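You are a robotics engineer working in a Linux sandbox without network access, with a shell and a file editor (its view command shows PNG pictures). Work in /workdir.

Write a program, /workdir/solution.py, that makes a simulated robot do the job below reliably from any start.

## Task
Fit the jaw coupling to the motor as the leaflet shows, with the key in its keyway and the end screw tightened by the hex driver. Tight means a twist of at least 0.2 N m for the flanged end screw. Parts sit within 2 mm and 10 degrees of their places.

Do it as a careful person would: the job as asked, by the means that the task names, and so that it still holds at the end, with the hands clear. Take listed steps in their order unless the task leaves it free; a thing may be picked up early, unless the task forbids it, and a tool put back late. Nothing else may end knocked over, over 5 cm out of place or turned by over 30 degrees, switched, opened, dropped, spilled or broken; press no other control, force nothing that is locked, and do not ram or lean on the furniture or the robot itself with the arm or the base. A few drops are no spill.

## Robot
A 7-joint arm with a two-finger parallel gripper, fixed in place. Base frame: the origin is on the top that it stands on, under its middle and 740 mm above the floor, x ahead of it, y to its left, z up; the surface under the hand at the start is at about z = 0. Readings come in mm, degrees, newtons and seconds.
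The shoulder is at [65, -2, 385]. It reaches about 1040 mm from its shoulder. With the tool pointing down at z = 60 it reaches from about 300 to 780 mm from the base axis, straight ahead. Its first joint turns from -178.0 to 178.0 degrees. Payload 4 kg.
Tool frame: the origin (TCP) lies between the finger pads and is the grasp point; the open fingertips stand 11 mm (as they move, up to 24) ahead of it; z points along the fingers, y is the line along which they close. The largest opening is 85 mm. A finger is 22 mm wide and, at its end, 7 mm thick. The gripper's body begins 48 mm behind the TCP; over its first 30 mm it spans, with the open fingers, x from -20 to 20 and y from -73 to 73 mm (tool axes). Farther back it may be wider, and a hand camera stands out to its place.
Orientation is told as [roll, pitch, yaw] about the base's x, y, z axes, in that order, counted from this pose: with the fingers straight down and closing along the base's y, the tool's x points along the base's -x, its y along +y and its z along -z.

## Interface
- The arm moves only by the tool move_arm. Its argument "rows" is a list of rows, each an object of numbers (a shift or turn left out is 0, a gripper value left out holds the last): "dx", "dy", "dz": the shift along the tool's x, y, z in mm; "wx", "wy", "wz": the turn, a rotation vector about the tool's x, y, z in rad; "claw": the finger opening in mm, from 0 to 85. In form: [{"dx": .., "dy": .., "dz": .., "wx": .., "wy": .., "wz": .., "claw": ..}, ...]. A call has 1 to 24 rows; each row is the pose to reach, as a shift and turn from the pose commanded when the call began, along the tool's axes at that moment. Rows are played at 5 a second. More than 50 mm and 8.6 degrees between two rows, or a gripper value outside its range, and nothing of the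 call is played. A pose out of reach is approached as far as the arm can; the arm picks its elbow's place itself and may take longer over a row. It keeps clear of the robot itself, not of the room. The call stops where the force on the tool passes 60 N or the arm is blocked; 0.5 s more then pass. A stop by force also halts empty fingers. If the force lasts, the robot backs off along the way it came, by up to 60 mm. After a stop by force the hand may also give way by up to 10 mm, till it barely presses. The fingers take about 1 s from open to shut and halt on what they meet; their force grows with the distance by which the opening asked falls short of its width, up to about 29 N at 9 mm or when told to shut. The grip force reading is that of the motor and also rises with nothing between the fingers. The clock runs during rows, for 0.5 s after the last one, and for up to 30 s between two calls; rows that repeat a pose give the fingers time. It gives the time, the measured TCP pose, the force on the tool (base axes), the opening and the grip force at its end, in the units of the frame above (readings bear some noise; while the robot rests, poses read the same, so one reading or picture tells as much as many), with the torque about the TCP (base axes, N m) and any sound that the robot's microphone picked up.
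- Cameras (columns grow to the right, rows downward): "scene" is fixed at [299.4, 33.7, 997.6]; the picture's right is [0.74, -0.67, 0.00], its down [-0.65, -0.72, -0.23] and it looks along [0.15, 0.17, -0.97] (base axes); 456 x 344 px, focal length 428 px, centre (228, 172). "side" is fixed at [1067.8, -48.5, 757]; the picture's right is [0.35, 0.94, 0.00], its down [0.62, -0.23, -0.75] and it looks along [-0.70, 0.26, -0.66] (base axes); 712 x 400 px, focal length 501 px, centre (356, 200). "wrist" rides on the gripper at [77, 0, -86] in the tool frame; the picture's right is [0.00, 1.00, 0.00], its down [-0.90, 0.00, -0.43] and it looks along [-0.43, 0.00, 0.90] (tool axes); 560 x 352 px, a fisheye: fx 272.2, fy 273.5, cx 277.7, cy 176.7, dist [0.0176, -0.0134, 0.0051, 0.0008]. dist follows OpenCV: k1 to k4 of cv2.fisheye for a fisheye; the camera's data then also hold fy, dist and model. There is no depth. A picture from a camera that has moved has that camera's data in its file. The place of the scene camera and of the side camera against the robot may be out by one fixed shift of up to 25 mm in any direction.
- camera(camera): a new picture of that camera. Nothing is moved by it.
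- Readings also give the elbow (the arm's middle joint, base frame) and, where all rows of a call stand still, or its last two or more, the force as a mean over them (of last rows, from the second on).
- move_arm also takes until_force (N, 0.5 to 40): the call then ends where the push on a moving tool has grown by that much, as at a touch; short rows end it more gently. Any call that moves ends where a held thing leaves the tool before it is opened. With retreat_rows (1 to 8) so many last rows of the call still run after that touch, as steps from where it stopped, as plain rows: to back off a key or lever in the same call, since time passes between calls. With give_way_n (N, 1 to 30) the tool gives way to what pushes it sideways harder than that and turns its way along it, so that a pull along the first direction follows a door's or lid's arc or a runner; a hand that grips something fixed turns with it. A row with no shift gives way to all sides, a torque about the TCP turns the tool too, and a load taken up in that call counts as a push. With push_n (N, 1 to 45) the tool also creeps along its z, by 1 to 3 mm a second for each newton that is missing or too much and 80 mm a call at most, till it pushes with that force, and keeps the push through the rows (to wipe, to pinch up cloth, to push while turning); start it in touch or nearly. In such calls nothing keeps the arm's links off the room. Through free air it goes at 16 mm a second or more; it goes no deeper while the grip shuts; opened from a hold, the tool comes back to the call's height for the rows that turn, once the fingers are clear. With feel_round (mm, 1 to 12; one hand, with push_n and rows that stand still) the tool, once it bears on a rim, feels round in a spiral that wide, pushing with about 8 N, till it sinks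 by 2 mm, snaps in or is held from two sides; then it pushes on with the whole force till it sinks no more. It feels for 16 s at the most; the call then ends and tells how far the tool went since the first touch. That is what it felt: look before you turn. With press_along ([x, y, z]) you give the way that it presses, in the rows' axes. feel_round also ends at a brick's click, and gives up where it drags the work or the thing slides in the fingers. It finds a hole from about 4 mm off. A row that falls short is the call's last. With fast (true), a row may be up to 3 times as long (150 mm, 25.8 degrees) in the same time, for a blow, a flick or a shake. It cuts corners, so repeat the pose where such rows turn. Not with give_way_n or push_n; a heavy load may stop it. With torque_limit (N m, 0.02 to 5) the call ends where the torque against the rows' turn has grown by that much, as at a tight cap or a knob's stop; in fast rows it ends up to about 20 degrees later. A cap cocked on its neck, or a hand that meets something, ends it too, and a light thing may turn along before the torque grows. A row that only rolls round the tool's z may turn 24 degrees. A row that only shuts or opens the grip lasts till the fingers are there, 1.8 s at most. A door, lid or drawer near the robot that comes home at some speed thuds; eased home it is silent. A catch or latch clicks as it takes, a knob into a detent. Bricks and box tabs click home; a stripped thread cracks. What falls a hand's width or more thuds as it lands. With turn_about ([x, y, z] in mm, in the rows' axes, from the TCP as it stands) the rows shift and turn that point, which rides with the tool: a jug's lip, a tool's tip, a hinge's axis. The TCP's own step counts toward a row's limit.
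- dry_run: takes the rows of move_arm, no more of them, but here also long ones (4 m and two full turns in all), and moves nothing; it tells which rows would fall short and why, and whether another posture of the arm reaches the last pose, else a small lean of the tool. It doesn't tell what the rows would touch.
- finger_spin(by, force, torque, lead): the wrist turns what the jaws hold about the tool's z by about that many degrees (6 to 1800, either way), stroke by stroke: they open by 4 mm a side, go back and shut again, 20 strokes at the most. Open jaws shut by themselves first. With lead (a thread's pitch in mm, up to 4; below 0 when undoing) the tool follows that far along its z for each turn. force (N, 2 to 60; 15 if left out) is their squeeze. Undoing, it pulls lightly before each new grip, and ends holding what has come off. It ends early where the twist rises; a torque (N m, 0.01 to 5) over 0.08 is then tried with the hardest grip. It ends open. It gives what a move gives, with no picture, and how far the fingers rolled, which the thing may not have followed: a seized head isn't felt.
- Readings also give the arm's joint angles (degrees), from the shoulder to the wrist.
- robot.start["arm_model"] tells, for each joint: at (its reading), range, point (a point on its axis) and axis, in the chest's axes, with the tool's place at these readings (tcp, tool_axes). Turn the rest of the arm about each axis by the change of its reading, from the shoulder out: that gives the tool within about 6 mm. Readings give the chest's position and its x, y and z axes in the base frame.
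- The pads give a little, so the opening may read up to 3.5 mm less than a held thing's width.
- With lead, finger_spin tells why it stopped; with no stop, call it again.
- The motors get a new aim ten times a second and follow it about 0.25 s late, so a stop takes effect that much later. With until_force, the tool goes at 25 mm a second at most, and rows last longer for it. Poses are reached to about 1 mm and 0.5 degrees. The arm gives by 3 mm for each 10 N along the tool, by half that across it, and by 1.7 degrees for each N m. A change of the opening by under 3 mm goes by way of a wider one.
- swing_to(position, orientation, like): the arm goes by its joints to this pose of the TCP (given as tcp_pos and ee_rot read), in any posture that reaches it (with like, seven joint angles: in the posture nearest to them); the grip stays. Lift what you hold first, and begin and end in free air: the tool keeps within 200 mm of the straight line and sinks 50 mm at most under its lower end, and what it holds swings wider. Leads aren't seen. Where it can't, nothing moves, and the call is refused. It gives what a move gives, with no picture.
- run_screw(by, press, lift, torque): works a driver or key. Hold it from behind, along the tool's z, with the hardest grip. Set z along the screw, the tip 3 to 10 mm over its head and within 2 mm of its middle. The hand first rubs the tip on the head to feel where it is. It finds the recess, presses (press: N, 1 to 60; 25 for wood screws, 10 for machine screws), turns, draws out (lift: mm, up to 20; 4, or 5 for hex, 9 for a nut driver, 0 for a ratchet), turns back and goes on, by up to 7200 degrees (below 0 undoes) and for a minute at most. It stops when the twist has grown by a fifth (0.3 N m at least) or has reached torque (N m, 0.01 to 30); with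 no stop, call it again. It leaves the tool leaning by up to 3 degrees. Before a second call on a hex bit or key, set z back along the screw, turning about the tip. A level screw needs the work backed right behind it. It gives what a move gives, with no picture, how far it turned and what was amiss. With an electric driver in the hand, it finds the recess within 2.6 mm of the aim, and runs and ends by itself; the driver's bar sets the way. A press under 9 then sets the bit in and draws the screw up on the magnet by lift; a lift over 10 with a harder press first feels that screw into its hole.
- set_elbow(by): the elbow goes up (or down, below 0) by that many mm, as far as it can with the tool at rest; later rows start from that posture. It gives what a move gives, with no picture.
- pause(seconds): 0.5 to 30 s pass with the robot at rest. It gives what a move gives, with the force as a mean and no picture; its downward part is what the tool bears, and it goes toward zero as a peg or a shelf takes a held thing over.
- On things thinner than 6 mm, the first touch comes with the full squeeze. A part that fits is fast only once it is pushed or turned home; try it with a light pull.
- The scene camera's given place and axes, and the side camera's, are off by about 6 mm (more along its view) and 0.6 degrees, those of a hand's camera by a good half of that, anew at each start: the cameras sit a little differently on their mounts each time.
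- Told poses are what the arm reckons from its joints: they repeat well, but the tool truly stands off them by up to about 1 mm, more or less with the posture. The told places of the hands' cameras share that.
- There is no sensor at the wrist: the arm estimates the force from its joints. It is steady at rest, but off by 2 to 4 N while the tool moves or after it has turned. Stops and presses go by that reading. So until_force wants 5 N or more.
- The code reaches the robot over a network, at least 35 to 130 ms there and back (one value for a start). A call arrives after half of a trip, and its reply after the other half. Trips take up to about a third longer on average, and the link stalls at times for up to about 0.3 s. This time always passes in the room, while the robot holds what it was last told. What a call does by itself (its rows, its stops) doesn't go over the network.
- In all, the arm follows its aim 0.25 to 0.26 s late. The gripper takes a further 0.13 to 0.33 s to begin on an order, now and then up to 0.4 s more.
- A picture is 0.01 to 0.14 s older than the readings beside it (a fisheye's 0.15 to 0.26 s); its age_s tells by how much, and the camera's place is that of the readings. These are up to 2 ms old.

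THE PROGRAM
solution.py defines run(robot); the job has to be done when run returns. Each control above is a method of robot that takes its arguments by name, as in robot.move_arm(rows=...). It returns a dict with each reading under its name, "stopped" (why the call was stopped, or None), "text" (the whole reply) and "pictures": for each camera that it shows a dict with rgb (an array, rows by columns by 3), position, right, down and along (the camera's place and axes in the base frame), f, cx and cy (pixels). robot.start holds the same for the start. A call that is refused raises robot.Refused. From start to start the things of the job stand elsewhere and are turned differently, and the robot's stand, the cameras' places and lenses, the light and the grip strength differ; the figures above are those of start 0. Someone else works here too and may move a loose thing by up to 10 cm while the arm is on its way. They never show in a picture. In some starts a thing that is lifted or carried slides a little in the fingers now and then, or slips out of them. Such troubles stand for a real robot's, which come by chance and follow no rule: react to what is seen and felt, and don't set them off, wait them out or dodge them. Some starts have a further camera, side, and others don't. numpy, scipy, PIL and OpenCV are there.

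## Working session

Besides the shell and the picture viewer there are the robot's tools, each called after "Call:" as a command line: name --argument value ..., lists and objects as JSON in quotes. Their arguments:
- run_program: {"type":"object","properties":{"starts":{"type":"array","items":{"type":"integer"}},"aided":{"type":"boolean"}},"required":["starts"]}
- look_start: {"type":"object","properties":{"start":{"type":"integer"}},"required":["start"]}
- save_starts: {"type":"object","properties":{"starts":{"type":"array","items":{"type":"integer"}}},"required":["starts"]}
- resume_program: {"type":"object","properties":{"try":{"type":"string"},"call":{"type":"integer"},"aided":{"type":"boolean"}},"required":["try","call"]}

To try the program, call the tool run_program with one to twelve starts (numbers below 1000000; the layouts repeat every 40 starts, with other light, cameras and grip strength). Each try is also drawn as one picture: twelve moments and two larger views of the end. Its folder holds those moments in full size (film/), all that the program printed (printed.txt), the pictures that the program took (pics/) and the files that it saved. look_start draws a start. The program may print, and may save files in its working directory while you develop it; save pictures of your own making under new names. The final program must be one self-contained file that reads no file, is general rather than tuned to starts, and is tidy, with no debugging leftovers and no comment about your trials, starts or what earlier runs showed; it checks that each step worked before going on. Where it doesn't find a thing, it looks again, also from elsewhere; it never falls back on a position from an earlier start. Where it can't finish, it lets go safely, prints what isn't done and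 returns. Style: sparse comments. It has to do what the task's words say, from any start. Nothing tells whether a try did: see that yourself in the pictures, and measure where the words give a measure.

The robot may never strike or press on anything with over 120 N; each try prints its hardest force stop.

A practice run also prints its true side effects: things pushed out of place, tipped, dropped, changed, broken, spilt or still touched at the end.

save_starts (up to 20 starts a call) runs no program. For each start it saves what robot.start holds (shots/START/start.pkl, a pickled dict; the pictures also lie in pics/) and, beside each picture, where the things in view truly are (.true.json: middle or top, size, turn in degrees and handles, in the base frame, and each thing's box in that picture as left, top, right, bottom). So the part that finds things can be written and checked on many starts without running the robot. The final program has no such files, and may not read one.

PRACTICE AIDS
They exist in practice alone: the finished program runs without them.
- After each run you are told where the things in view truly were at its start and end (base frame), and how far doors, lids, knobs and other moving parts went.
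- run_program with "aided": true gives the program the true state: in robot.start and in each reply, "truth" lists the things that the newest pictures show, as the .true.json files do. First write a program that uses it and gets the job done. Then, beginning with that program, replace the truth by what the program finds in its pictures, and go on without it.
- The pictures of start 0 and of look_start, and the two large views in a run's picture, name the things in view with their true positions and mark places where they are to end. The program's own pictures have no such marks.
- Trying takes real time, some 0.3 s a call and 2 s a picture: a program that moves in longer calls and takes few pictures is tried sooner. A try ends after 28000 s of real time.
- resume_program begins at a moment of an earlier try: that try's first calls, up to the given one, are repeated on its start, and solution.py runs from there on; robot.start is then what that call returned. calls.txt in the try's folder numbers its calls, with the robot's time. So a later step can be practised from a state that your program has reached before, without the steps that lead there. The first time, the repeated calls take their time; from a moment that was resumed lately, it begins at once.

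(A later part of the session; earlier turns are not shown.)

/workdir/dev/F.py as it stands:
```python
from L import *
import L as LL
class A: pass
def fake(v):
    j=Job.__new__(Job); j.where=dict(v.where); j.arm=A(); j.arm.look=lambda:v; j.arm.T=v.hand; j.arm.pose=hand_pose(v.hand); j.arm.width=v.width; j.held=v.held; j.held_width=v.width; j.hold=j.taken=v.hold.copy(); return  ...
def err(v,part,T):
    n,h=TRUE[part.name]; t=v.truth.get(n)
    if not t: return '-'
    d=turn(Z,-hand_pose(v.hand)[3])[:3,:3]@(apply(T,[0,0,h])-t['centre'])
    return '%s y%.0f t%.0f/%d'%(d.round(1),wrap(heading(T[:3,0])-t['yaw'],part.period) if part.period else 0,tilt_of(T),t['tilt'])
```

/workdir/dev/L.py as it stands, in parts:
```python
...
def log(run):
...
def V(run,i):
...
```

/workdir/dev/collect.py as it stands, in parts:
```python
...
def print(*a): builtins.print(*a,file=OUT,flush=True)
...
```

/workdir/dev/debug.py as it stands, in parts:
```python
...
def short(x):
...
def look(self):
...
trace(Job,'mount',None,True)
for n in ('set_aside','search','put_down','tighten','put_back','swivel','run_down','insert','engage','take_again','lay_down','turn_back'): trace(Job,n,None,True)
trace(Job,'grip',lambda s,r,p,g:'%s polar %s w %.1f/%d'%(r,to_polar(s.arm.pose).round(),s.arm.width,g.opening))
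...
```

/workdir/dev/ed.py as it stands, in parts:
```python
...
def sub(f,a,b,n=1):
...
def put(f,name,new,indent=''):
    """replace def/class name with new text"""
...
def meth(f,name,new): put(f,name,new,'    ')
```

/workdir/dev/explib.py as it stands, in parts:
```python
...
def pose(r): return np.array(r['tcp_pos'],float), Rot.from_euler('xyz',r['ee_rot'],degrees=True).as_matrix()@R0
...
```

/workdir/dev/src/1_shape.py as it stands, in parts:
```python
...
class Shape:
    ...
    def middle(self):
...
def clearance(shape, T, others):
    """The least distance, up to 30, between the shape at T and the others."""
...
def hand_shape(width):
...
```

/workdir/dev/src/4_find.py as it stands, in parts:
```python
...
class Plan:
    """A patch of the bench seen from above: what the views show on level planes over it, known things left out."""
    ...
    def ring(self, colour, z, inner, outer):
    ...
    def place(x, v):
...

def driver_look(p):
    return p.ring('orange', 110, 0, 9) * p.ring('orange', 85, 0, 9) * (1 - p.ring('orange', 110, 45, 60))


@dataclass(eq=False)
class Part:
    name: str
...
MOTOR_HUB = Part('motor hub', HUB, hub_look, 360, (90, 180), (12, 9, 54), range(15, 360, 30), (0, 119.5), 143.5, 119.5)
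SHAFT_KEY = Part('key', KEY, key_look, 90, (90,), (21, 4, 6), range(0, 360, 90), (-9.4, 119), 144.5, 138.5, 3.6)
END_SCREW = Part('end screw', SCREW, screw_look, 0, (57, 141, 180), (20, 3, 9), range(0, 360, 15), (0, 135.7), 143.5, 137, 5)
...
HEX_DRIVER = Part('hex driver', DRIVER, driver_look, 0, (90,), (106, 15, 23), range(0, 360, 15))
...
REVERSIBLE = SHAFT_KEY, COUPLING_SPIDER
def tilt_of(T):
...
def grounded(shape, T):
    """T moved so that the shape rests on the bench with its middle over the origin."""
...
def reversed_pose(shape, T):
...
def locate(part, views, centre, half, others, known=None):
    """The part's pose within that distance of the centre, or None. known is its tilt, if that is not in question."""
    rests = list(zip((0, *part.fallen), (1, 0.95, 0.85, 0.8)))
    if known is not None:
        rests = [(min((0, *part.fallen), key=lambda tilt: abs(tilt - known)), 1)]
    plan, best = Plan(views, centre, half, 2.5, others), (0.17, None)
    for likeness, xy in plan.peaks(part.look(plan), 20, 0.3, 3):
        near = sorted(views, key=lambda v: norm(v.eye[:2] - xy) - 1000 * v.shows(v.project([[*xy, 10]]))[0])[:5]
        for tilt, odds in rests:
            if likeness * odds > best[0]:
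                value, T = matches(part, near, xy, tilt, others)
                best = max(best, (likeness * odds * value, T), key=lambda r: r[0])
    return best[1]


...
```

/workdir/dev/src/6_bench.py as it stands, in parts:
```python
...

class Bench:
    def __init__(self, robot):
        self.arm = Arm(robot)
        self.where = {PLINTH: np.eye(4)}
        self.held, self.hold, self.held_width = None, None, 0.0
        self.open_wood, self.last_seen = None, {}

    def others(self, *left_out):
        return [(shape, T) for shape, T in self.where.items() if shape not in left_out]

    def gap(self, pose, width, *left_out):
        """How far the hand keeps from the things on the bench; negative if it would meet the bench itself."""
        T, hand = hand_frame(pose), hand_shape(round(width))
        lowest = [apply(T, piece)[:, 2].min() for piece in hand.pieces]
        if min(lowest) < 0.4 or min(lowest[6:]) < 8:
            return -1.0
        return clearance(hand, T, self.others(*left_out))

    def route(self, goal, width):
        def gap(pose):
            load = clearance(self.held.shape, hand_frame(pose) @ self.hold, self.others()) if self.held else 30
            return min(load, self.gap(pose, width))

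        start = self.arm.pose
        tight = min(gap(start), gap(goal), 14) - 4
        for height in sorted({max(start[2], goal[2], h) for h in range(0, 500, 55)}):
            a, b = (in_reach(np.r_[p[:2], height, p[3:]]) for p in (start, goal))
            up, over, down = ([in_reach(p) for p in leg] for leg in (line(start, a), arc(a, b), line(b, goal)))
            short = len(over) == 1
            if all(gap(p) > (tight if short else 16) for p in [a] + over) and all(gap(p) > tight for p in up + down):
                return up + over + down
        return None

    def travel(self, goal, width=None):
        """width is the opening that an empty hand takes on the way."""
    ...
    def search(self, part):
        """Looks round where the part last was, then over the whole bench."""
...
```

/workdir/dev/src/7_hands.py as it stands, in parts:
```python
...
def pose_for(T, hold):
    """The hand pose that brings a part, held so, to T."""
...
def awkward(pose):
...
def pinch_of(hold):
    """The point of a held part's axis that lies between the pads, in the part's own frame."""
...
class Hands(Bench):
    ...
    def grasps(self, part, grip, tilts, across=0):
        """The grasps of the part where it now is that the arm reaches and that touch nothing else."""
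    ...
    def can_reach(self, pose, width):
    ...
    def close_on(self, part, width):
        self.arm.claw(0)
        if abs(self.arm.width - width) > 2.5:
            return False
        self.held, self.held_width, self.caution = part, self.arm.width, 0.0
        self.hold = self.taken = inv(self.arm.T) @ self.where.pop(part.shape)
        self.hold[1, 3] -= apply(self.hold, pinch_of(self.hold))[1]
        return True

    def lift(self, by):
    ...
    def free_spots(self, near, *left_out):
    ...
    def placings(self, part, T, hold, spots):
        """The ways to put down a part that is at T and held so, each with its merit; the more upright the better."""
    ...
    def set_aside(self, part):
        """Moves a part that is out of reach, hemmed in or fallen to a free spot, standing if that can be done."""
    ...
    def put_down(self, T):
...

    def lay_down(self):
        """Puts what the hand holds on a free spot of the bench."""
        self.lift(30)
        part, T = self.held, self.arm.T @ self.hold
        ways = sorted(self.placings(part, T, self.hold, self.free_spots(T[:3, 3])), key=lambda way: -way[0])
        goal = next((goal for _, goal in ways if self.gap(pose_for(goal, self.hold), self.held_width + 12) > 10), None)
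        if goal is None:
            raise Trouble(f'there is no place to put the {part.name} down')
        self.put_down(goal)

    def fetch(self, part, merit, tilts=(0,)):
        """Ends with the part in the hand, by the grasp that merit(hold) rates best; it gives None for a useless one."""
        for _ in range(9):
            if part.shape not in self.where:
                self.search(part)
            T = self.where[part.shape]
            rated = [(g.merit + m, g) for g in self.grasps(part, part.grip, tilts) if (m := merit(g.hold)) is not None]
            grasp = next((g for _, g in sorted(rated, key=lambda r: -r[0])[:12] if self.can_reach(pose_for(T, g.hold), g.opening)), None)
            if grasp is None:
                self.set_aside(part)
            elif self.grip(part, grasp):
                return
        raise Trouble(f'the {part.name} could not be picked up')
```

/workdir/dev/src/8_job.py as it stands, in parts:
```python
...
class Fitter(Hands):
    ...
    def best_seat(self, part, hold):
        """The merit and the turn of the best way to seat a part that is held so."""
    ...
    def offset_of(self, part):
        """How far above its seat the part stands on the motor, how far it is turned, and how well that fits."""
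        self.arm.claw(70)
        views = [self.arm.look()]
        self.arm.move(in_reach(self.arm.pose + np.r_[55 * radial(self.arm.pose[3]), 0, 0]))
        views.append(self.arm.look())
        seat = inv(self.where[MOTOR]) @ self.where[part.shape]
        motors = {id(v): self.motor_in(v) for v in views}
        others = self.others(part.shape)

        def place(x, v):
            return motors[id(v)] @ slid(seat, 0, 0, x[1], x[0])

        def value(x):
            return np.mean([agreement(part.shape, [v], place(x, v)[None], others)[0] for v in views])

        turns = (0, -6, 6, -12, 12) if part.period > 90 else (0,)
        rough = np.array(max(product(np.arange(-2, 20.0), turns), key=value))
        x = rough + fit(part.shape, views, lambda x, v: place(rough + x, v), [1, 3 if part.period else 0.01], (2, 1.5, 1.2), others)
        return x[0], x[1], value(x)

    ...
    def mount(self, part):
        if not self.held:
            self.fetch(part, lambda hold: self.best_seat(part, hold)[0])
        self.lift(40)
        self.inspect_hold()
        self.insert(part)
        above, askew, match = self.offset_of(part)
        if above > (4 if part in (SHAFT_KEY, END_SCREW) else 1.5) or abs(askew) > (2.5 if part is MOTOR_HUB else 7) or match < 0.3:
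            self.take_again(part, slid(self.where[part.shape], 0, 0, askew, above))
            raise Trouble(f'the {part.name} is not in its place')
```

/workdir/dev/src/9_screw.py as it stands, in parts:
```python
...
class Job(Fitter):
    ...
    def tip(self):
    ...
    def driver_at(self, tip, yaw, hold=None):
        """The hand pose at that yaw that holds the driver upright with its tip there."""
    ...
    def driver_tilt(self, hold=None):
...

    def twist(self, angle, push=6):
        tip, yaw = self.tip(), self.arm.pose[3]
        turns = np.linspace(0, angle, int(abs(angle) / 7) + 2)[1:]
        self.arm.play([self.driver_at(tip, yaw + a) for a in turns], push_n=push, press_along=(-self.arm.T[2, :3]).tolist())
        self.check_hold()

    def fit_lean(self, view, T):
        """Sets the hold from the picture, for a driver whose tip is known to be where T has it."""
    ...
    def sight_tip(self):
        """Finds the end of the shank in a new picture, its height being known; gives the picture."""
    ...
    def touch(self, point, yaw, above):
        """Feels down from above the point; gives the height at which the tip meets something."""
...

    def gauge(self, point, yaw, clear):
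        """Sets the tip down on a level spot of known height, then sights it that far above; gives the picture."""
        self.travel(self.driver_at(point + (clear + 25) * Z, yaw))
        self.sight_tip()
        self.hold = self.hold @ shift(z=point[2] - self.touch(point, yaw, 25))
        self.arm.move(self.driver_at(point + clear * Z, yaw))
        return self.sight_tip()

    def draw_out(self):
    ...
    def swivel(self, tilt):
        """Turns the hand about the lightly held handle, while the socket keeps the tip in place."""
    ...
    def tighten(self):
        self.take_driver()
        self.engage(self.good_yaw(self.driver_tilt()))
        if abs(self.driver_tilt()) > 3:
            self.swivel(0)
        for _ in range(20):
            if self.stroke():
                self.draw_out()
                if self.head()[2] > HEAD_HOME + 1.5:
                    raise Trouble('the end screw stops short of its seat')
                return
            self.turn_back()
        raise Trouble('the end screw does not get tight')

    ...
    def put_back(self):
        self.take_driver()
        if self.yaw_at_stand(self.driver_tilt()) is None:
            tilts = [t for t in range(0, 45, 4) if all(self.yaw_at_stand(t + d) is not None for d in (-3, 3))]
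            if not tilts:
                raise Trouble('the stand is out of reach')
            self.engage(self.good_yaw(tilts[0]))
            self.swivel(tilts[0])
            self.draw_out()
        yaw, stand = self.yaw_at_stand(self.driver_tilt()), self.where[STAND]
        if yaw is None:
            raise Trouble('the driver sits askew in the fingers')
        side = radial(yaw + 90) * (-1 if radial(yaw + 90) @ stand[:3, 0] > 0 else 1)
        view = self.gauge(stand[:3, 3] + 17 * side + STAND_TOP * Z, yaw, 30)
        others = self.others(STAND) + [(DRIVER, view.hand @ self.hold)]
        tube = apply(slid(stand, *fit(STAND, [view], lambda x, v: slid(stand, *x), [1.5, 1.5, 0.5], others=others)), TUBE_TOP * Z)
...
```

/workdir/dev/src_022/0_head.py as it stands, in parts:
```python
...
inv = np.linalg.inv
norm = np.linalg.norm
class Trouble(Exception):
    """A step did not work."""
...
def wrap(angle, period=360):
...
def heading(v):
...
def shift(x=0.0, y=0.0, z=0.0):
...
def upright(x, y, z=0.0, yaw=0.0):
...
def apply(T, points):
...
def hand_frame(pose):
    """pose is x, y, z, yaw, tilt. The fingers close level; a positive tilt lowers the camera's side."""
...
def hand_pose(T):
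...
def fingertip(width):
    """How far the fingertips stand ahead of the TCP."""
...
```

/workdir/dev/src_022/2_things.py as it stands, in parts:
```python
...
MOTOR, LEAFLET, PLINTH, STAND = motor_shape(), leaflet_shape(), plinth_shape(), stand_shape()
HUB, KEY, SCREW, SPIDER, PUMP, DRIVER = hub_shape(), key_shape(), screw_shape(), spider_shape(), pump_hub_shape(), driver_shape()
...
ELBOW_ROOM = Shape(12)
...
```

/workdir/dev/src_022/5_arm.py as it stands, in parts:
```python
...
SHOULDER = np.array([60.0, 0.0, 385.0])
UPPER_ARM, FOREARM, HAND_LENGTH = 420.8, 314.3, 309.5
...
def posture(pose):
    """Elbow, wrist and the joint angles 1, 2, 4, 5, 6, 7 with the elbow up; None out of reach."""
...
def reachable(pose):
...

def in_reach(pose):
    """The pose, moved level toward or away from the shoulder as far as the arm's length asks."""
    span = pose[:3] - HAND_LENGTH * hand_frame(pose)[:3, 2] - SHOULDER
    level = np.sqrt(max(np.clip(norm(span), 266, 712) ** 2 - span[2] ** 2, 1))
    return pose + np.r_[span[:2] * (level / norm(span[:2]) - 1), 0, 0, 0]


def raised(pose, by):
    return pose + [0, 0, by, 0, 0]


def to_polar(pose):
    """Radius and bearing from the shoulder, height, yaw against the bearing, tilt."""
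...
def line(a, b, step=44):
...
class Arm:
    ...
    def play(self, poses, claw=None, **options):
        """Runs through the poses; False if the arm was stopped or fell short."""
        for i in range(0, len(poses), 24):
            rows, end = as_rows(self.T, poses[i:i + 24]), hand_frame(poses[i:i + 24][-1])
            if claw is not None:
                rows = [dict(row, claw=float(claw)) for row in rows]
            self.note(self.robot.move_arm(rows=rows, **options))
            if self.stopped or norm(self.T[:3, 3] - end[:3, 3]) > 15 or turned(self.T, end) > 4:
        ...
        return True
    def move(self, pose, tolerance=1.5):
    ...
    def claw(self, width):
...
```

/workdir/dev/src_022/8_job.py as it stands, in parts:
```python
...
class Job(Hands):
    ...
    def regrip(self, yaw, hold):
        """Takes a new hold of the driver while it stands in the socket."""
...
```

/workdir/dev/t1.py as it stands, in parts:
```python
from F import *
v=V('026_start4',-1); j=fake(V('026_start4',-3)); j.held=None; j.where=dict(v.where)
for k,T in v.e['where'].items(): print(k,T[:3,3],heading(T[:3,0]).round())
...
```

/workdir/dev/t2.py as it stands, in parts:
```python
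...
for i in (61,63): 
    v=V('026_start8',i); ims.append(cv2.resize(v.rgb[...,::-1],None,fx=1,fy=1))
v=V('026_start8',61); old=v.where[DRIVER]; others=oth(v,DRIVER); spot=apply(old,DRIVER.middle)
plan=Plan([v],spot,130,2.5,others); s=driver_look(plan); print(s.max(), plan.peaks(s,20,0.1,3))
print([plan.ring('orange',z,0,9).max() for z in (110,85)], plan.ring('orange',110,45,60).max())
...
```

Call:
resume_program --try "026_start0" --call 514 --aided true

```text
start 0: the program ran to its end; ended at 742 s after 3 calls; force stops 0; side effects: wc driver is still touched; picture: runs/028_start0/film.png
truly, at the start (base frame, mm): motor hub middle [679.0, 181.0, 20.0], turned -7.0 degrees; shaft key middle [606.0, 124.0, 12.0], turned -127.0 degrees; coupling spider middle [467.0, 309.0, 8.0], turned -19.0 degrees; pump hub middle [265.0, 246.0, 20.0], turned -143.0 degrees; flanged end screw middle [749.0, 365.0, 11.0], turned -80.0 degrees; leaflet middle [440.0, 540.0, 133.0], turned -5.0 degrees
truly, at the end (base frame, mm): motor hub middle [550.0, 210.0, 139.0], turned 0.0 degrees; coupling spider middle [467.0, 309.0, 8.0], turned -19.0 degrees; pump hub middle [265.0, 246.0, 20.0], turned -143.0 degrees; flanged end screw middle [550.0, 210.0, 141.0], turned -126.0 degrees; hex driver middle [544.0, 197.0, 289.0], turned -157.0 degrees; parts block middle [811.0, 231.0, 17.0], turned -15.0 degrees; leaflet middle [440.0, 540.0, 133.0], turned -5.0 degrees
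```

```bash
cd /workdir/dev; cut -c1-700 ../runs/028_start0/dbg.txt | head -60
```

```text
   0     0  [  7.6  46.9   2.4  70.1 -30.5  81.  -52.5] [  6.51  47.03  69.87  28.94  80.47 -53.73]
   0     0  [533.96  22.59 299.15 -79.14  32.4 ] [  6.51  45.14  67.57  28.67  84.14 -55.77]
   0     0  [533.96  22.59 330.   -79.14  32.4 ] [  6.51  43.53  64.78  28.53  88.   -57.88]
   0     0  [543.83  22.33 330.   -71.15  32.4 ] [  7.61  47.97  55.91  26.59  94.88 -54.27]
   0     0  [553.69  22.06 330.   -63.15  32.4 ] [  8.82  52.8   46.    24.77 102.23 -50.66]
   0     0  [563.55  21.8  330.   -55.15  32.4 ] [ 10.12  58.36  34.26  23.15 110.47 -47.18]
   0     0  [558.23  21.81 330.   -47.43  32.4 ] [ 11.49  60.75  29.12  20.95 115.42 -41.9 ]
   0     0  [545.63  21.86 330.   -39.74  32.4 ] [ 12.91  60.75  29.12  18.   117.53 -35.25]
   0     0  [534.99  21.74 330.   -31.89  32.4 ] [ 14.35  60.75  29.12  14.75 119.31 -28.39]
   0     0  [526.5   21.47 330.   -23.88  32.4 ] [ 15.81  60.75  29.12  11.23 120.72 -21.33]
   0     0  [520.35  21.06 330.   -15.74  32.4 ] [ 17.27  60.75  29.12   7.49 121.74 -14.09]
   0     0  [516.68  20.53 330.    -7.48  32.4 ] [ 18.72  60.75  29.12   3.59 122.35  -6.71]
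   0     0  [515.63  19.92 330.     0.86  32.4 ] [ 20.13  60.75  29.12  -0.41 122.53   0.77]
   0     0  [517.25  19.26 330.     9.26  32.4 ] [ 21.51  60.75  29.12  -4.43 122.26   8.3 ]
   0     0  [521.57  18.59 330.    17.67  32.4 ] [ 22.82  60.75  29.12  -8.39 121.54  15.81]
   0     0  [528.56  17.93 330.    26.06  32.4 ] [ 24.07  60.75  29.12 -12.2  120.38  23.25]
   0     0  [538.14  17.33 330.    34.39  32.4 ] [ 25.23  60.75  29.12 -15.81 118.78  30.59]
   0     0  [550.16  16.8  330.    42.65  32.4 ] [ 26.29  60.75  29.12 -19.15 116.77  37.78]
   0     0  [564.45  16.37 330.    50.82  32.4 ] [ 27.24  60.75  29.12 -22.17 114.37  44.82]
   0     0  [580.82  16.03 330.    58.9   32.4 ] [ 28.06  60.75  29.12 -24.85 111.61  51.71]
   0     0  [599.02  15.79 330.    66.87  32.4 ] [ 28.72  60.75  29.12 -27.15 108.5   58.47]
   0     0  [618.79  15.64 330.    74.76  32.4 ] [ 29.22  60.75  29.12 -29.06 105.09  65.14]
   0     0  [639.85  15.56 330.    82.57  32.4 ] [ 29.53  60.75  29.12 -30.56 101.39  71.75]
   0     0  [661.89  15.54 330.    90.32  32.4 ] [ 29.63  60.75  29.12 -31.63  97.44  78.38]
   0     0  [684.56  15.56 330.    98.04  32.4 ] [ 29.5   60.75  29.12 -32.24  93.27  85.08]
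   0     0  [707.5   15.58 330.   105.75  32.4 ] [ 29.13  60.75  29.12 -32.35  88.93  91.93]
   0     0  [730.29  15.6  330.   113.47  32.4 ] [ 28.5   60.75  29.12 -31.92  84.47  99.02]
   0     0  [752.47  15.58 330.   121.21  32.4 ] [ 27.6   60.75  29.12 -30.89  79.96 106.46]
   0     0  [773.54  15.52 330.   129.01  32.4 ] [ 26.43  60.75  29.12 -29.19  75.49 114.35]
   0     0  [792.95  15.41 330.   136.86  32.4 ] [ 24.99  60.75  29.12 -26.75  71.18 122.8 ]
   0     0  [810.16  15.24 330.   144.76  32.4 ] [ 23.31  60.75  29.12 -23.48  67.17 131.92]
   0     0  [814.72  15.28 291.65 144.72  32.4 ] [ 23.31  62.4   32.52 -24.44  62.55 129.65]
   0     0  [819.28  15.33 253.3  144.67  32.4 ] [ 23.31  64.69  34.51 -25.46  58.67 127.58]
   0     0  [823.83  15.37 214.95 144.63  32.4 ] [ 23.31  67.51  35.31 -26.48  55.43 125.7 ]
   0     0  [828.4   15.41 176.6  144.59  32.4 ] [ 23.31  70.8   34.97 -27.45  52.79 124.04]
   1   739  t: 739.4
tcp_pos: [555.6, 196.9, 330.3]
ee_rot: [0.0, -31.9, 170.5]
ft_force: [0.4, 1.5, -0.9]
ft_torque: [-0.04, 0.13, 0.13]
width: 24.1
grip_force: 27.6
joint angles: [10.5, 61.0, -17.1, 30.0, -1.7, 117.8, -32.7]
elbow: [422.0, 61.0, 590.9]
out of reach, approached as far as the arm can: row 9 (row 9: joint 6 at its end (1 is at the shoulder); short by 7.0 mm and 7.0 degrees)
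joints allow a turn about the tool's z of: [140.0, -210.0]
chest position: [-0.2, -0.1, 384.7]
chest axes: [[1.0, 0.0, 0.0], [0.0, 1.0, 0.0], [0.0, 0.0, 1.0]]
   1   739  [533.28  21.67 330.3  -31.17  31.9 ]
   2   741  t: 740.6
tcp_pos: [554.0, 196.3, 330.2]
ee_rot: [-0.5, -31.6, 172.7]
ft_force: [0.1, 1.5, -0.8]
ft_torque: [-0.01, 0.12, 0.11]
width: 24.1
grip_force: 27.7
joint angles: [10.7, 60.5, -17.2, 30.9, -0.9, 117.4, -30.7]
elbow: [420.1, 62.1, 594.0]
out of reach, approached as far as the arm can: row 2 (row 2: joint 6 at its end (1 is at the shoulder); short by 3.0 mm and 5.0 degrees)
joints allow a turn about the tool's z of: [150.0, -210.0]
```

```bash
cd /workdir/dev; cat ed.py; cp -r src src_026; cat > e1.py <<'E'
from ed import *
put('5_arm','in_reach','''def in_reach(pose):
    """The pose, moved level toward or away from the shoulder as far as the arm's length and the bend of its wrist ask."""
    span = pose[:3] - HAND_LENGTH * hand_frame(pose)[:3, 2] - SHOULDER
    for longest in range(712, 560, -6):
        level = np.sqrt(max(np.clip(norm(span), 266, longest) ** 2 - span[2] ** 2, 1))
        moved = pose + np.r_[span[:2] * (level / norm(span[:2]) - 1), 0, 0, 0]
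        if (found := posture(moved)) is None or found[2][4] < 115:
            break
    return moved
''')
sub('5_arm','''        """Runs through the poses; False if the arm was stopped or fell short."""
''','''        """Runs through the poses; False if the arm was stopped or fell short."""
        poses = [p for a, b in zip([self.pose, *poses], poses) for p in line(a, b, 48, 8.3)]
''')
put('5_arm','line','''def line(a, b, step=44, angle=7.8):
    d = np.asarray(b, float) - a
    d[3] = wrap(d[3])
    n = int(max(norm(d[:3]) / step, norm(d[3:]) / angle)) + 1
    return [a + d * i / n for i in range(1, n + 1)]
''')
put('4_find','driver_look','''def driver_look(p):
    standing = p.ring('orange', 110, 0, 9) * p.ring('orange', 85, 0, 9) * (1 - p.ring('orange', 110, 45, 60))
    lying = p.ring('orange', 14, 0, 8) * (0.6 + p.ring('orange', 14, 8, 28)).clip(0, 1) * (1 - p.ring('orange', 14, 45, 60))
    return np.maximum(standing, lying)
''')
sub('4_find','''    plan, best = Plan(views, centre, half, 2.5, others), (0.17, None)
''','''    masks = [other for other in others if part is not HEX_DRIVER or other[0] in (LEAFLET, SPIDER)]
    plan, best = Plan(views, centre, half, 2.5, masks), (0.17, None)
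''')
sub('8_job','''abs(askew) > (2.5 if part is MOTOR_HUB else 7) or''','''abs(askew) > 2.5 or''')
sub('8_job','''if part.period > 90 else (0,)''','''if part is MOTOR_HUB else (0,)''')
sub('8_job','''[1, 3 if part.period else 0.01]''','''[1, 3 if part is MOTOR_HUB else 0.01]''')
E
python3 e1.py; grep -n "self.grasps\|self.placings\|free_spots\|set_aside" src/*
```

```text
import re
def sub(f,a,b,n=1):
    p='/workdir/dev/src/'+f if not f.startswith('/') else f; s=open(p).read()
    assert a in s,(f,a[:60]); open(p,'w').write(s.replace(a,b) if n==0 else s.replace(a,b,n))
def put(f,name,new,indent=''):
    """replace def/class name with new text"""
    p='/workdir/dev/src/'+f; s=open(p).read()
    m=re.search(r'^%s(def|class) %s\b'%(indent,name),s,re.M); assert m,(f,name)
    e=re.search(r'^ {0,%d}\S'%len(indent),s[m.end():].split('\n',1)[1],re.M)
    rest=s[m.end():].split('\n',1)[1]; tail=rest[e.start():] if e else ''
    body=rest[:e.start()] if e else rest; blank=body[len(body.rstrip('\n'))+1:]
    open(p,'w').write(s[:m.start()]+(new.strip('\n')+'\n'+blank if new else '')+tail)
def meth(f,name,new): put(f,name,new,'    ')
src/7_hands.py:144:    def free_spots(self, near, *left_out):
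src/7_hands.py:166:    def set_aside(self, part):
src/7_hands.py:175:                grasps += self.grasps(part, (12, 4, 24), (0, -20, 20), across=90)
src/7_hands.py:177:            grasps += self.grasps(part, grip, tilts)
src/7_hands.py:178:        spots = self.free_spots(T[:3, 3], part.shape)
src/7_hands.py:180:                 for g in sorted(grasps, key=lambda g: -g.merit)[:60] for merit, goal in self.placings(part, T, g.hold, spots)]
src/7_hands.py:210:        ways = sorted(self.placings(part, T, self.hold, self.free_spots(T[:3, 3])), key=lambda way: -way[0])
src/7_hands.py:222:            rated = [(g.merit + m, g) for g in self.grasps(part, part.grip, tilts) if (m := merit(g.hold)) is not None]
src/7_hands.py:225:                self.set_aside(part)Traceback (most recent call last):
  File "/workdir/dev/e1.py", line 2, in <module>
    put('5_arm','in_reach','''def in_reach(pose):
    ~~~^^^^^^^^^^^^^^^^^^^^^^^^^^^^^^^^^^^^^^^^^^
        """The pose, moved level toward or away from the shoulder as far as the arm's length and the bend of its wrist ask."""
        ^^^^^^^^^^^^^^^^^^^^^^^^^^^^^^^^^^^^^^^^^^^^^^^^^^^^^^^^^^^^^^^^^^^^^^^^^^^^^^^^^^^^^^^^^^^^^^^^^^^^^^^^^^^^^^^^^^^^^^
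    ...<6 lines>...
        return moved
        ^^^^^^^^^^^^
    ''')
    ^^^^
  File "/workdir/dev/ed.py", line 7, in put
    p='/workdir/dev/src/'+f; s=open(p).read()
                               ~~~~^^^
FileNotFoundError: [Errno 2] No such file or directory: '/workdir/dev/src/5_arm'
```

```bash
cd /workdir/dev; sed -i "s#p='/workdir/dev/src/'+f if not f.startswith('/') else f;#p=P(f);#; s#p='/workdir/dev/src/'+f;#p=P(f);#" ed.py; sed -i "1a def P(f): return f if f.startswith('/') else '/workdir/dev/src/'+f+('' if f.endswith('.py') else '.py')" ed.py; python3 e1.py; cat > e2.py <<'E'
from ed import *
meth('7_hands','grasps','''    def grasps(self, part, T, grip, tilts, across=0):
        """The grasps of the part at T that the arm reaches and that touch nothing else."""
        height, depth, width = grip
        floor = T[2, 3] + (16.9 if part is END_SCREW and grip == part.grip else 0.9) if tilt_of(T) < 20 else 0.9
        if 20 < tilt_of(T) < 160:
            yaws = heading(T[:3, 2]) + np.array([0, 180]) + across
        else:
            yaws = heading(T[:3, 0]) + 90 + np.array(part.faces)
        for yaw, tilt in product(yaws, tilts):
            pose = np.r_[apply(T, height * Z) - (fingertip(width) - depth) * hand_frame([0, 0, 0, yaw, tilt])[:3, 2], yaw, tilt]
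            pose[2] += max(0, floor - apply(hand_frame(pose), hand_shape(width).points)[:, 2].min())
            if reachable(pose) and reachable(raised(pose, 60)):
                for room, least in ((16, 7), (7, 1.5)):
                    gap = self.gap(pose, width + room, part.shape)
                    if gap > least + self.caution:
                        yield Grasp(inv(hand_frame(pose)) @ T, width, width + room, min(gap, 12) / 2 + room / 3 - awkward(pose))
                        break

    def any_grasps(self, part, T):
        """All the grasps by which a part at T can be moved, whether or not they serve to fit it."""
        height, depth, width = part.grip
        tilts = (-45, -55, 45, 55, -30, 30, -15, 15, 0) if tilt_of(T) > 20 else (0, -8, 8, -14, 14, -22, 22, -32, 32)
        if part is SHAFT_KEY and tilt_of(T) > 20:
            for along in (12, 5, 19, -2, 26):
                yield from self.grasps(part, T, (along, depth, width), tilts)
            yield from self.grasps(part, T, (12, depth, 24), (0, -20, 20), across=90)
        elif part is END_SCREW:
            yield from self.grasps(part, T, (15.7, depth, 24), tilts)
            yield from self.grasps(part, T, part.grip, tilts[:5] * bool(tilt_of(T) < 20))
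        else:
            yield from self.grasps(part, T, (height - 3 * (part is SHAFT_KEY), depth, width), tilts)
''')
meth('7_hands','free_spots','''    def free_spots(self, near, *left_out):
        """Spots of bare bench, some way apart, the nearest first."""
        plan, spots = self.open_wood, []
        out = norm(plan.xy - SHOULDER[:2], axis=-1)
        for xy in sorted(plan.xy[(plan.ring('wood', 0, 0, 70) > 0.9) & (out > 320) & (out < 650)], key=lambda xy: norm(xy - near[:2])):
            if all(norm(xy - spot) > 55 for spot in spots) and clearance(ELBOW_ROOM, upright(*xy), self.others(*left_out)) > 5:
                spots.append(xy)
                if len(spots) == 16:
                    break
        return spots
''')
meth('7_hands','placings','''    def placings(self, part, rest, hold, width, spots):
        """Where on those spots the hand can put down a part that it holds so and that is to rest so; the best first."""
        goals = [(i, upright(*xy, 0, yaw) @ rest) for i, xy in enumerate(spots) for yaw in range(0, 360, 30)]
        for _, goal in sorted(goals, key=lambda g: 0.15 * g[0] + awkward(pose_for(g[1], hold))):
            pose = pose_for(goal, hold)
            if reachable(pose) and reachable(raised(pose, 30)) and self.gap(pose, width + 12, part.shape) > 10:
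                yield goal
''')
meth('7_hands','set_aside','''    def set_aside(self, part, usable):
        """Moves a part that is out of reach, hemmed in or fallen to where usable(T) holds, or a step toward that."""
        T = self.where[part.shape]
        spots = self.free_spots(T[:3, 3], part.shape)

        def helps(goal):
            better = (tipped(part, rest) for g in self.any_grasps(part, goal) for rest in rests(part, goal, g.hold))
            return usable(goal) or any(tilt < tipped(part, goal) - 20 for tilt in better)

        ways = [(g.merit - 0.1 * abs(pinch_of(g.hold)[2] - part.shape.middle[2]) - 6 * np.ceil(tipped(part, rest) / 90 - 0.1) ** 0.5 * 3, g, rest)
                for g in self.any_grasps(part, T) for rest in rests(part, T, g.hold)]
        for _, grasp, rest in sorted(ways, key=lambda way: -way[0])[:30]:
            goal = next(filter(helps, islice(self.placings(part, rest, grasp.hold, grasp.width, spots), 70)), None)
            if goal is not None and self.can_reach(pose_for(T, grasp.hold), grasp.opening):
                if self.grip(part, grasp):
                    self.lift(25)
                    self.put_down(goal)
                return
        raise Trouble(f'the {part.name} lies where the hand cannot take it')
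''')
sub('7_hands',"- 6 * np.ceil(tipped(part, rest) / 90 - 0.1) ** 0.5 * 3, g, rest)","+ 20 * (tipped(part, rest) < 8) - tipped(part, rest) / 9, g, rest)")
sub('7_hands','''@dataclass
class Grasp:''','''def tipped(part, T):
    """How far a part at T is from standing as it should."""
    return min(tilt_of(T), 180 - tilt_of(T)) if part in REVERSIBLE else tilt_of(T)


def rests(part, T, hold):
    """The poses in which a part, now at T and held so, can be left on the bench by leaning the hand."""
    tilt, stable = hand_pose(T @ inv(hold))[4], part.fallen + (0,) * (part is not HEX_DRIVER)
    for change in sorted({0, *(round(side * (tilt_of(T) - goal)) for goal in (0, 90, 180) for side in (1, -1))}, key=abs):
        rest = hand_frame([0, 0, 0, 0, tilt + change]) @ hold
        if abs(tilt + change) < 59 and min(abs(tipped(part, rest) - goal) for goal in stable) < 4:
            yield grounded(part.shape, rest)


@dataclass
class Grasp:''')
meth('7_hands','lay_down','''    def lay_down(self):
        """Puts what the hand holds on a free spot of the bench."""
        self.lift(30)
        part, T = self.held, self.arm.T @ self.hold
        spots = self.free_spots(T[:3, 3])
        leaning = grounded(part.shape, hand_frame([0, 0, 0, 0, -50]) @ self.hold)
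        for rest in (*sorted(rests(part, T, self.hold), key=lambda rest: tipped(part, rest)), leaning):
            for goal in self.placings(part, rest, self.hold, self.held_width, spots):
                return self.put_down(goal)
        raise Trouble(f'there is no place to put the {part.name} down')
''')
meth('7_hands','fetch','''    def fetch(self, part, merit, tilts=(0,)):
        """Ends with the part in the hand, by the grasp that merit(hold) rates best; it gives None for a useless one."""
        def useful(T):
            return ((g.merit + m, g) for g in self.grasps(part, T, part.grip, tilts) if (m := merit(g.hold)) is not None)

        for _ in range(9):
            if part.shape not in self.where:
                self.search(part)
            T = self.where[part.shape]
            best = [g for _, g in sorted(useful(T), key=lambda rated: -rated[0])[:12]]
            grasp = next((g for g in best if self.can_reach(pose_for(T, g.hold), g.opening)), None)
            if grasp is None:
                self.set_aside(part, lambda goal: any(useful(goal)))
            elif self.grip(part, grasp):
                return
        raise Trouble(f'the {part.name} could not be picked up')
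''')
# driver
meth('9_screw','gauge','''    def gauge(self, point, yaw, clear):
        """Sets the tip down on a level spot of known height, then sights it that far above; gives the picture."""
        self.travel(self.driver_at(point + (clear + 35) * Z, yaw))
        self.sight_tip()
        self.hold = self.hold @ shift(z=point[2] - self.touch(point, yaw, 45))
        self.arm.move(self.driver_at(point + clear * Z, yaw))
        return self.sight_tip()
''')
meth('9_screw','swivel','''    def regrip(self, tilt):
        """Slides the fingers down the lightly held handle and leans the hand about it, while the socket keeps the tip in place."""
        driver, slide = self.arm.T @ self.hold, self.slide()
        self.arm.claw(self.held_width - 4)
        if slide > 8:
            self.arm.play(line(self.arm.pose, self.arm.pose - np.r_[(slide + 4) * driver[:3, 2], 0, 0], 3))
            self.arm.play([raised(self.arm.pose, 0.3 * max(self.arm.force[2] - 3, 0))])
            self.hold = inv(self.arm.T) @ driver
        start, pivot = self.arm.pose, pinch_of(self.hold) + 2 * Z
        in_hand, fixed = apply(self.hold, pivot), apply(driver, pivot)
        tilts = np.linspace(start[4], tilt, int(abs(tilt - start[4]) / 3) + 2)[1:]
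        self.arm.play([np.r_[fixed - apply(hand_frame([0, 0, 0, start[3], t]), in_hand), start[3], t] for t in tilts])
        self.close_again()
        self.fit_lean(self.arm.look(), driver)
        self.arm.move(self.driver_at(self.tip(), self.arm.pose[3]), 0.7)
''')
sub('9_screw','''        self.close_again()
''','''        self.arm.claw(0)
''')
sub('9_screw','''    def twist(self''','''    def slide(self):
        """How far the handle has slid out of the fingers."""
        return pinch_of(self.hold)[2] - 102

    def twist(self''')
sub('9_screw','''        if abs(self.driver_tilt()) > 3:
            self.swivel(0)
        for _ in range(20):
''','''        for _ in range(20):
            if abs(self.driver_tilt()) > 4 or self.slide() > 8:
                self.regrip(0)
''')
sub('9_screw','self.swivel(tilts[0])','self.regrip(tilts[0])')
sub('/workdir/dev/debug.py',"'swivel'","'regrip'",0)
E
python3 e2.py; grep -n "tilt_of(T) > 135" src/*; cat > t3.py <<'E'
from F import *
import time
for run,i,part in (('026_start4',-1,END_SCREW),('026_start39',29,SHAFT_KEY),('026_start39',45,SHAFT_KEY),('026_start8',27,SHAFT_KEY)):
    v=V(run,i); j=fake(V(run,[k for k,e in enumerate(log(run)) if e['hold'] is not None][0])); j.held=None; j.where=dict(v.where)
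    vs=[V(run,k) for k,e in enumerate(log(run)) if e['ctx'][:1]==['survey:']]
    j.open_wood=Plan(vs,j.where[MOTOR][:3,3],500,10)
    j.can_reach=lambda p,w:True; j.lift=lambda h:0
    def grip(part,g): print(' grasp',to_polar(pose_for(j.where[part.shape],g.hold)),g.width,g.opening,pinch_of(g.hold)); j.hold=g.hold; return len(got)==0 or True
    def put(goal):
        print(' put',to_polar(pose_for(goal,j.hold)),goal[:3,3],tilt_of(goal)); j.where[part.shape]=reversed_pose(part.shape,goal) if part in REVERSIBLE and tilt_of(goal)>135 else goal
    got=[]; j.grip=grip; j.put_down=put
    t=time.time(); print(run,i); j.fetch(part,lambda hold:j.best_seat(part,hold)[0]); print(time.time()-t)
v=V('026_start0',55); print(pinch_of(V('026_start1',[k for k,e in enumerate(log('026_start1')) if e['held']=='hex driver'][0]).hold))
E
python3 t3.py
```

```text
src/7_hands.py:222:        self.where[part.shape] = reversed_pose(part.shape, T) if part in REVERSIBLE and tilt_of(T) > 135 else T
Still running in the background as job /tmp/bash_jobs.1000/f0420af305e3 (pid 5639).
```

```bash
J=/tmp/bash_jobs.1000/f0420af305e3; kill -- -$(cat $J/pid); sleep 1; tail -5 $J/stdout; tail -5 $J/stderr; cd /workdir/dev; cat > t4.py <<'E'
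exec(open('t3.py').read().split('for run')[0])
run='026_start4'; part=END_SCREW
t=time.time(); v=V(run,-1); j=fake(V(run,[k for k,e in enumerate(log(run)) if e['hold'] is not None][0])); j.held=None; j.where=dict(v.where)
vs=[V(run,k) for k,e in enumerate(log(run)) if e['ctx'][:1]==['survey:']]
j.open_wood=Plan(vs,j.where[MOTOR][:3,3],500,10); print(len(vs),time.time()-t,flush=True)
T=j.where[SCREW]; sp=j.free_spots(T[:3,3],SCREW); print(np.array(sp),time.time()-t,flush=True)
gs=list(j.any_grasps(part,T)); print(len(gs),time.time()-t,flush=True)
r=list(rests(part,T,gs[0].hold)); print(r); p=list(islice(j.placings(part,r[0],gs[0].hold,9,sp),3)); print(p,time.time()-t,flush=True)
print(j.best_seat(part,gs[0].hold),time.time()-t)
E
timeout 100 python3 t4.py
```

```text
src/7_hands.py:222:        self.where[part.shape] = reversed_pose(part.shape, T) if part in REVERSIBLE and tilt_of(T) > 135 else T
14 0.7643687725067139
[[430.37 527.28]
 [470.37 487.28]
 [410.37 467.28]
 [520.37 457.28]
 [450.37 427.28]
 [410.37 387.28]
 [500.37 397.28]
 [560.37 407.28]
 [460.37 357.28]
 [380.37 337.28]
 [280.37 347.28]
 [430.37 307.28]
 [330.37 307.28]
 [220.37 347.28]
 [380.37 277.28]
 [160.37 357.28]] 0.9506645202636719
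19 1.6132237911224365
[array([[ 0.,  1., -0.,  0.],
       [-1.,  0.,  0.,  0.],
       [-0., -0.,  1.,  0.],
       [ 0.,  0.,  0.,  1.]])]
[array([[ -0.87,  -0.5 ,   0.  , 430.37],
       [  0.5 ,  -0.87,   0.  , 527.28],
       [ -0.  ,  -0.  ,   1.  ,   0.  ],
       [  0.  ,   0.  ,   0.  ,   1.  ]]), array([[ -0.87,  -0.5 ,   0.  , 470.37],
       [  0.5 ,  -0.87,   0.  , 487.28],
       [ -0.  ,  -0.  ,   1.  ,   0.  ],
       [  0.  ,   0.  ,   0.  ,   1.  ]]), array([[ -0.5 ,  -0.87,   0.  , 430.37],
       [  0.87,  -0.5 ,   0.  , 527.28],
       [ -0.  ,  -0.  ,   1.  ,   0.  ],
       [  0.  ,   0.  ,   0.  ,   1.  ]])] 1.6425626277923584
(np.float64(1.0981665045439724), np.float64(90.0)) 1.6923978328704834
```

```bash
cd /workdir/dev; cat > t4.py <<'E'
exec(open('t3.py').read().split('for run')[0])
run='026_start39'; part=SHAFT_KEY
t=time.time(); v=V(run,29); j=fake(V(run,[k for k,e in enumerate(log(run)) if e['hold'] is not None][0])); j.held=None; j.where=dict(v.where)
vs=[V(run,k) for k,e in enumerate(log(run)) if e['ctx'][:1]==['survey:']]
j.open_wood=Plan(vs,j.where[MOTOR][:3,3],500,10); print(len(vs),time.time()-t,flush=True)
T=j.where[KEY]; sp=j.free_spots(T[:3,3],KEY); print(np.array(sp).round().tolist(),time.time()-t,flush=True)
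gs=list(j.any_grasps(part,T)); print(len(gs),time.time()-t,flush=True)
for g in gs[:12]: print(to_polar(pose_for(T,g.hold)),g.merit,[tipped(part,r).round() for r in rests(part,T,g.hold)])
r=list(rests(part,T,gs[-1].hold)); 
for goal in islice(j.placings(part,r[0],gs[-1].hold,6,sp),6):
    t=time.time(); G=list(j.any_grasps(part,goal)); print(goal[:3,3],len(G),sum(tipped(part,r)<5 for g in G for r in rests(part,goal,g.hold)),time.time()-t,flush=True)
E
timeout 100 python3 t4.py
```

```text
14 1.0533552169799805
[[418.0, 110.0], [358.0, 120.0], [328.0, 180.0], [338.0, 240.0], [358.0, 300.0], [278.0, 240.0], [398.0, 340.0], [298.0, 300.0], [328.0, 350.0], [238.0, 280.0], [418.0, 400.0], [358.0, 400.0], [258.0, 340.0], [528.0, 440.0], [468.0, 450.0], [288.0, 390.0]] 1.2983946800231934
28 1.7513220310211182
[ 466.89    9.25   27.91 -141.97  -15.  ] 6.601494909581372 [np.float64(90.0)]
[ 458.37    8.41   27.91 -141.14   15.  ] 1.3509844232910395 [np.float64(90.0)]
[ 462.61    8.83   25.91 -141.56    0.  ] 8.022497555308222 [np.float64(90.0)]
[454.43   8.01  28.06  39.26 -30.  ] 2.946172147653165 [np.float64(90.0)]
[470.89   9.63  28.06  37.65  30.  ] 2.2005044314468947 [np.float64(90.0)]
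[458.37   8.41  27.91  38.86 -15.  ] 7.782309693629557 [np.float64(90.0)]
[466.89   9.25  27.91  38.03  15.  ] 7.848887946484774 [np.float64(90.0)]
[462.61   8.83  25.91  38.44   0.  ] 9.259931209423216 [np.float64(90.0)]
[ 461.39    8.71   27.91 -141.44  -15.  ] 1.0153207624369585 [np.float64(90.0)]
[ 457.15    8.29   25.91 -141.01    0.  ] 1.9199230845807955 [np.float64(90.0)]
[465.37   9.1   28.06  38.17  30.  ] 1.4350094988288826 [np.float64(90.0)]
[461.39   8.71  27.91  38.56  15.  ] 2.2498622403234854 [np.float64(90.0)]
[406.1 110.4   3. ] 24 0 0.12999224662780762
[347.71 114.4    3.  ] 16 0 0.11207461357116699
[317.71 174.4    3.  ] 16 0 0.11541748046875
[346.1 120.4   3. ] 21 0 0.09725165367126465
[407.71 116.4    3.  ] 44 10 0.22428631782531738
[327.71 234.4    3.  ] 25 0 0.1281886100769043
```

```bash
cd /workdir/dev; timeout 120 python3 -u t3.py
```

```text
026_start4 -1
 grasp [740.71  62.08  43.1   -2.08  -8.  ] 9 16 [ 0.    0.   31.35]
 put [641.3   54.89  43.23   5.11  -8.  ] [430.37 527.28   0.  ] 0.0
 grasp [644.36  54.92  42.05   5.08   0.  ] 9 25 [ 0.    0.   30.05]
1.8705906867980957
026_start39 29
 grasp [468.12   9.36  25.91  37.91   0.  ] 6 22 [ 0.  0. 19.]
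 put [379.53  16.36  25.58 -46.36   0.  ] [407.71 116.4    3.  ] 90.0
 grasp [374.73  17.13  25.52  42.87   0.  ] 24 40 [ 0.  0. 12.]
 put [365.19  17.6   25.52  42.4    0.  ] [397.71 116.4    3.  ] 90.0
```

```bash
cd /workdir/dev; cat > e3.py <<'E'
from ed import *
meth('6_bench','gap','''    def gap(self, pose, width, *left_out):
        """How far the hand keeps from the things on the bench; negative if it would meet the bench itself."""
        return clearance(hand_shape(round(width)), hand_frame(pose), self.others(*left_out)) if over_bench(pose, width) else -1.0
''')
sub('6_bench','''class Bench:''','''def over_bench(pose, width):
    lowest = [apply(hand_frame(pose), piece)[:, 2].min() for piece in hand_shape(round(width)).pieces]
    return min(lowest) > 0.4 and min(lowest[6:]) > 8


class Bench:''')
put('7_hands','tipped','''def right_way_up(part, T):
    return reversed_pose(part.shape, T) if part in REVERSIBLE and tilt_of(T) > 135 else T


def tipped(part, T):
    return tilt_of(right_way_up(part, T))
''')
put('7_hands','rests','''def rests(part, T, hold, width):
    """The poses in which a part, now at T and held so, can be left on the bench by leaning the hand."""
    tilt, stable = hand_pose(T @ inv(hold))[4], part.fallen + (0,) * (part is not HEX_DRIVER)
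    for change in sorted({0, *(round(side * (tilt_of(T) - goal)) for goal in (0, 90, 180) for side in (1, -1))}, key=abs):
        rest = grounded(part.shape, hand_frame([0, 0, 0, 0, tilt + change]) @ hold)
        if abs(tilt + change) < 59 and min(abs(tipped(part, rest) - goal) for goal in stable) < 4 and over_bench(pose_for(rest, hold), width + 12):
            yield rest
''')
sub('7_hands','rests(part, goal, g.hold)','rests(part, goal, g.hold, g.width)')
sub('7_hands','rests(part, T, g.hold)','rests(part, T, g.hold, g.width)')
sub('7_hands','rests(part, T, self.hold)','rests(part, T, self.hold, self.held_width)')
sub('7_hands','reversed_pose(part.shape, T) if part in REVERSIBLE and tilt_of(T) > 135 else T\n        self.arm','right_way_up(part, T)\n        self.arm')
sub('7_hands','''        spots = self.free_spots(T[:3, 3], part.shape)

        def helps(goal):
            better = (tipped(part, rest) for g in self.any_grasps(part, goal) for rest in rests(part, goal, g.hold, g.width))
            return usable(goal) or any(tilt < tipped(part, goal) - 20 for tilt in better)
''','''        spots, judged = self.free_spots(T[:3, 3], part.shape), {}

        def helps(goal):
            goal = right_way_up(part, goal)
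            key = tuple((goal[:3, 2:] * [4, 0.1]).round().flat)
            if key not in judged:
                next_tilts = (tipped(part, rest) for g in self.any_grasps(part, goal) for rest in rests(part, goal, g.hold, g.width))
                judged[key] = usable(goal) or any(tilt < tilt_of(goal) - 20 for tilt in next_tilts)
            return judged[key]
''')
E
python3 e3.py; timeout 200 python3 -u t3.py
```

```text
026_start4 -1
 grasp [740.71  62.08  43.1   -2.08  -8.  ] 9 16 [ 0.    0.   31.35]
 put [641.3   54.89  43.23   5.11  -8.  ] [430.37 527.28   0.  ] 0.0
 grasp [644.36  54.92  42.05   5.08   0.  ] 9 25 [ 0.    0.   30.05]
1.9295103549957275
026_start39 29
 grasp [468.12   9.36  25.91  37.91   0.  ] 6 22 [ 0.  0. 19.]
 put [379.53  16.36  25.58 -46.36   0.  ] [407.71 116.4    3.  ] 90.0
 grasp [360.22  19.68  26.37 -49.68 -45.  ] 6 22 [-0.   -0.   -1.37]
 put [381.33  15.    33.86 -45.    45.  ] [408.1 110.4  24. ] 180.0
 grasp [365.19  17.6   42.01  42.4    0.  ] 6 22 [ 0.    0.   30.01]
1.9940991401672363
026_start39 45
 grasp [340.39  16.99  25.91  13.01   0.  ] 6 22 [ 0.  0. 12.]
 put [330.7   15.86  25.91 -45.86   0.  ] [367.71  96.4    3.  ] 90.0
 grasp [318.95  18.08  24.26 -48.08 -55.  ] 6 22 [0.   0.   4.62]
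 put [344.32  16.95  29.21 -16.95  35.  ] [368.1 100.4  24. ] 180.0
 grasp [324.05  18.05  42.01 -18.05   0.  ] 6 22 [ 0.    0.   30.01]
1.5825600624084473
026_start8 27
 grasp [543.43 -20.    27.91  31.5  -15.  ] 6 13 [-0.   -0.   -4.33]
 put [630.35 -27.33  27.58  -2.67 -15.  ] [ 626.41 -293.16    3.  ] 90.0
 grasp [627.93 -27.32  26.37  -2.68 -45.  ] 6 22 [-0.   -0.   -1.37]
 put [635.52 -29.13  33.86 -90.87  45.  ] [ 626.8  -289.16   24.  ] 180.0
 grasp [636.3  -27.03  42.01  -2.97   0.  ] 6 22 [ 0.    0.   30.01]
1.6573529243469238
[  0.     0.   103.87]
```

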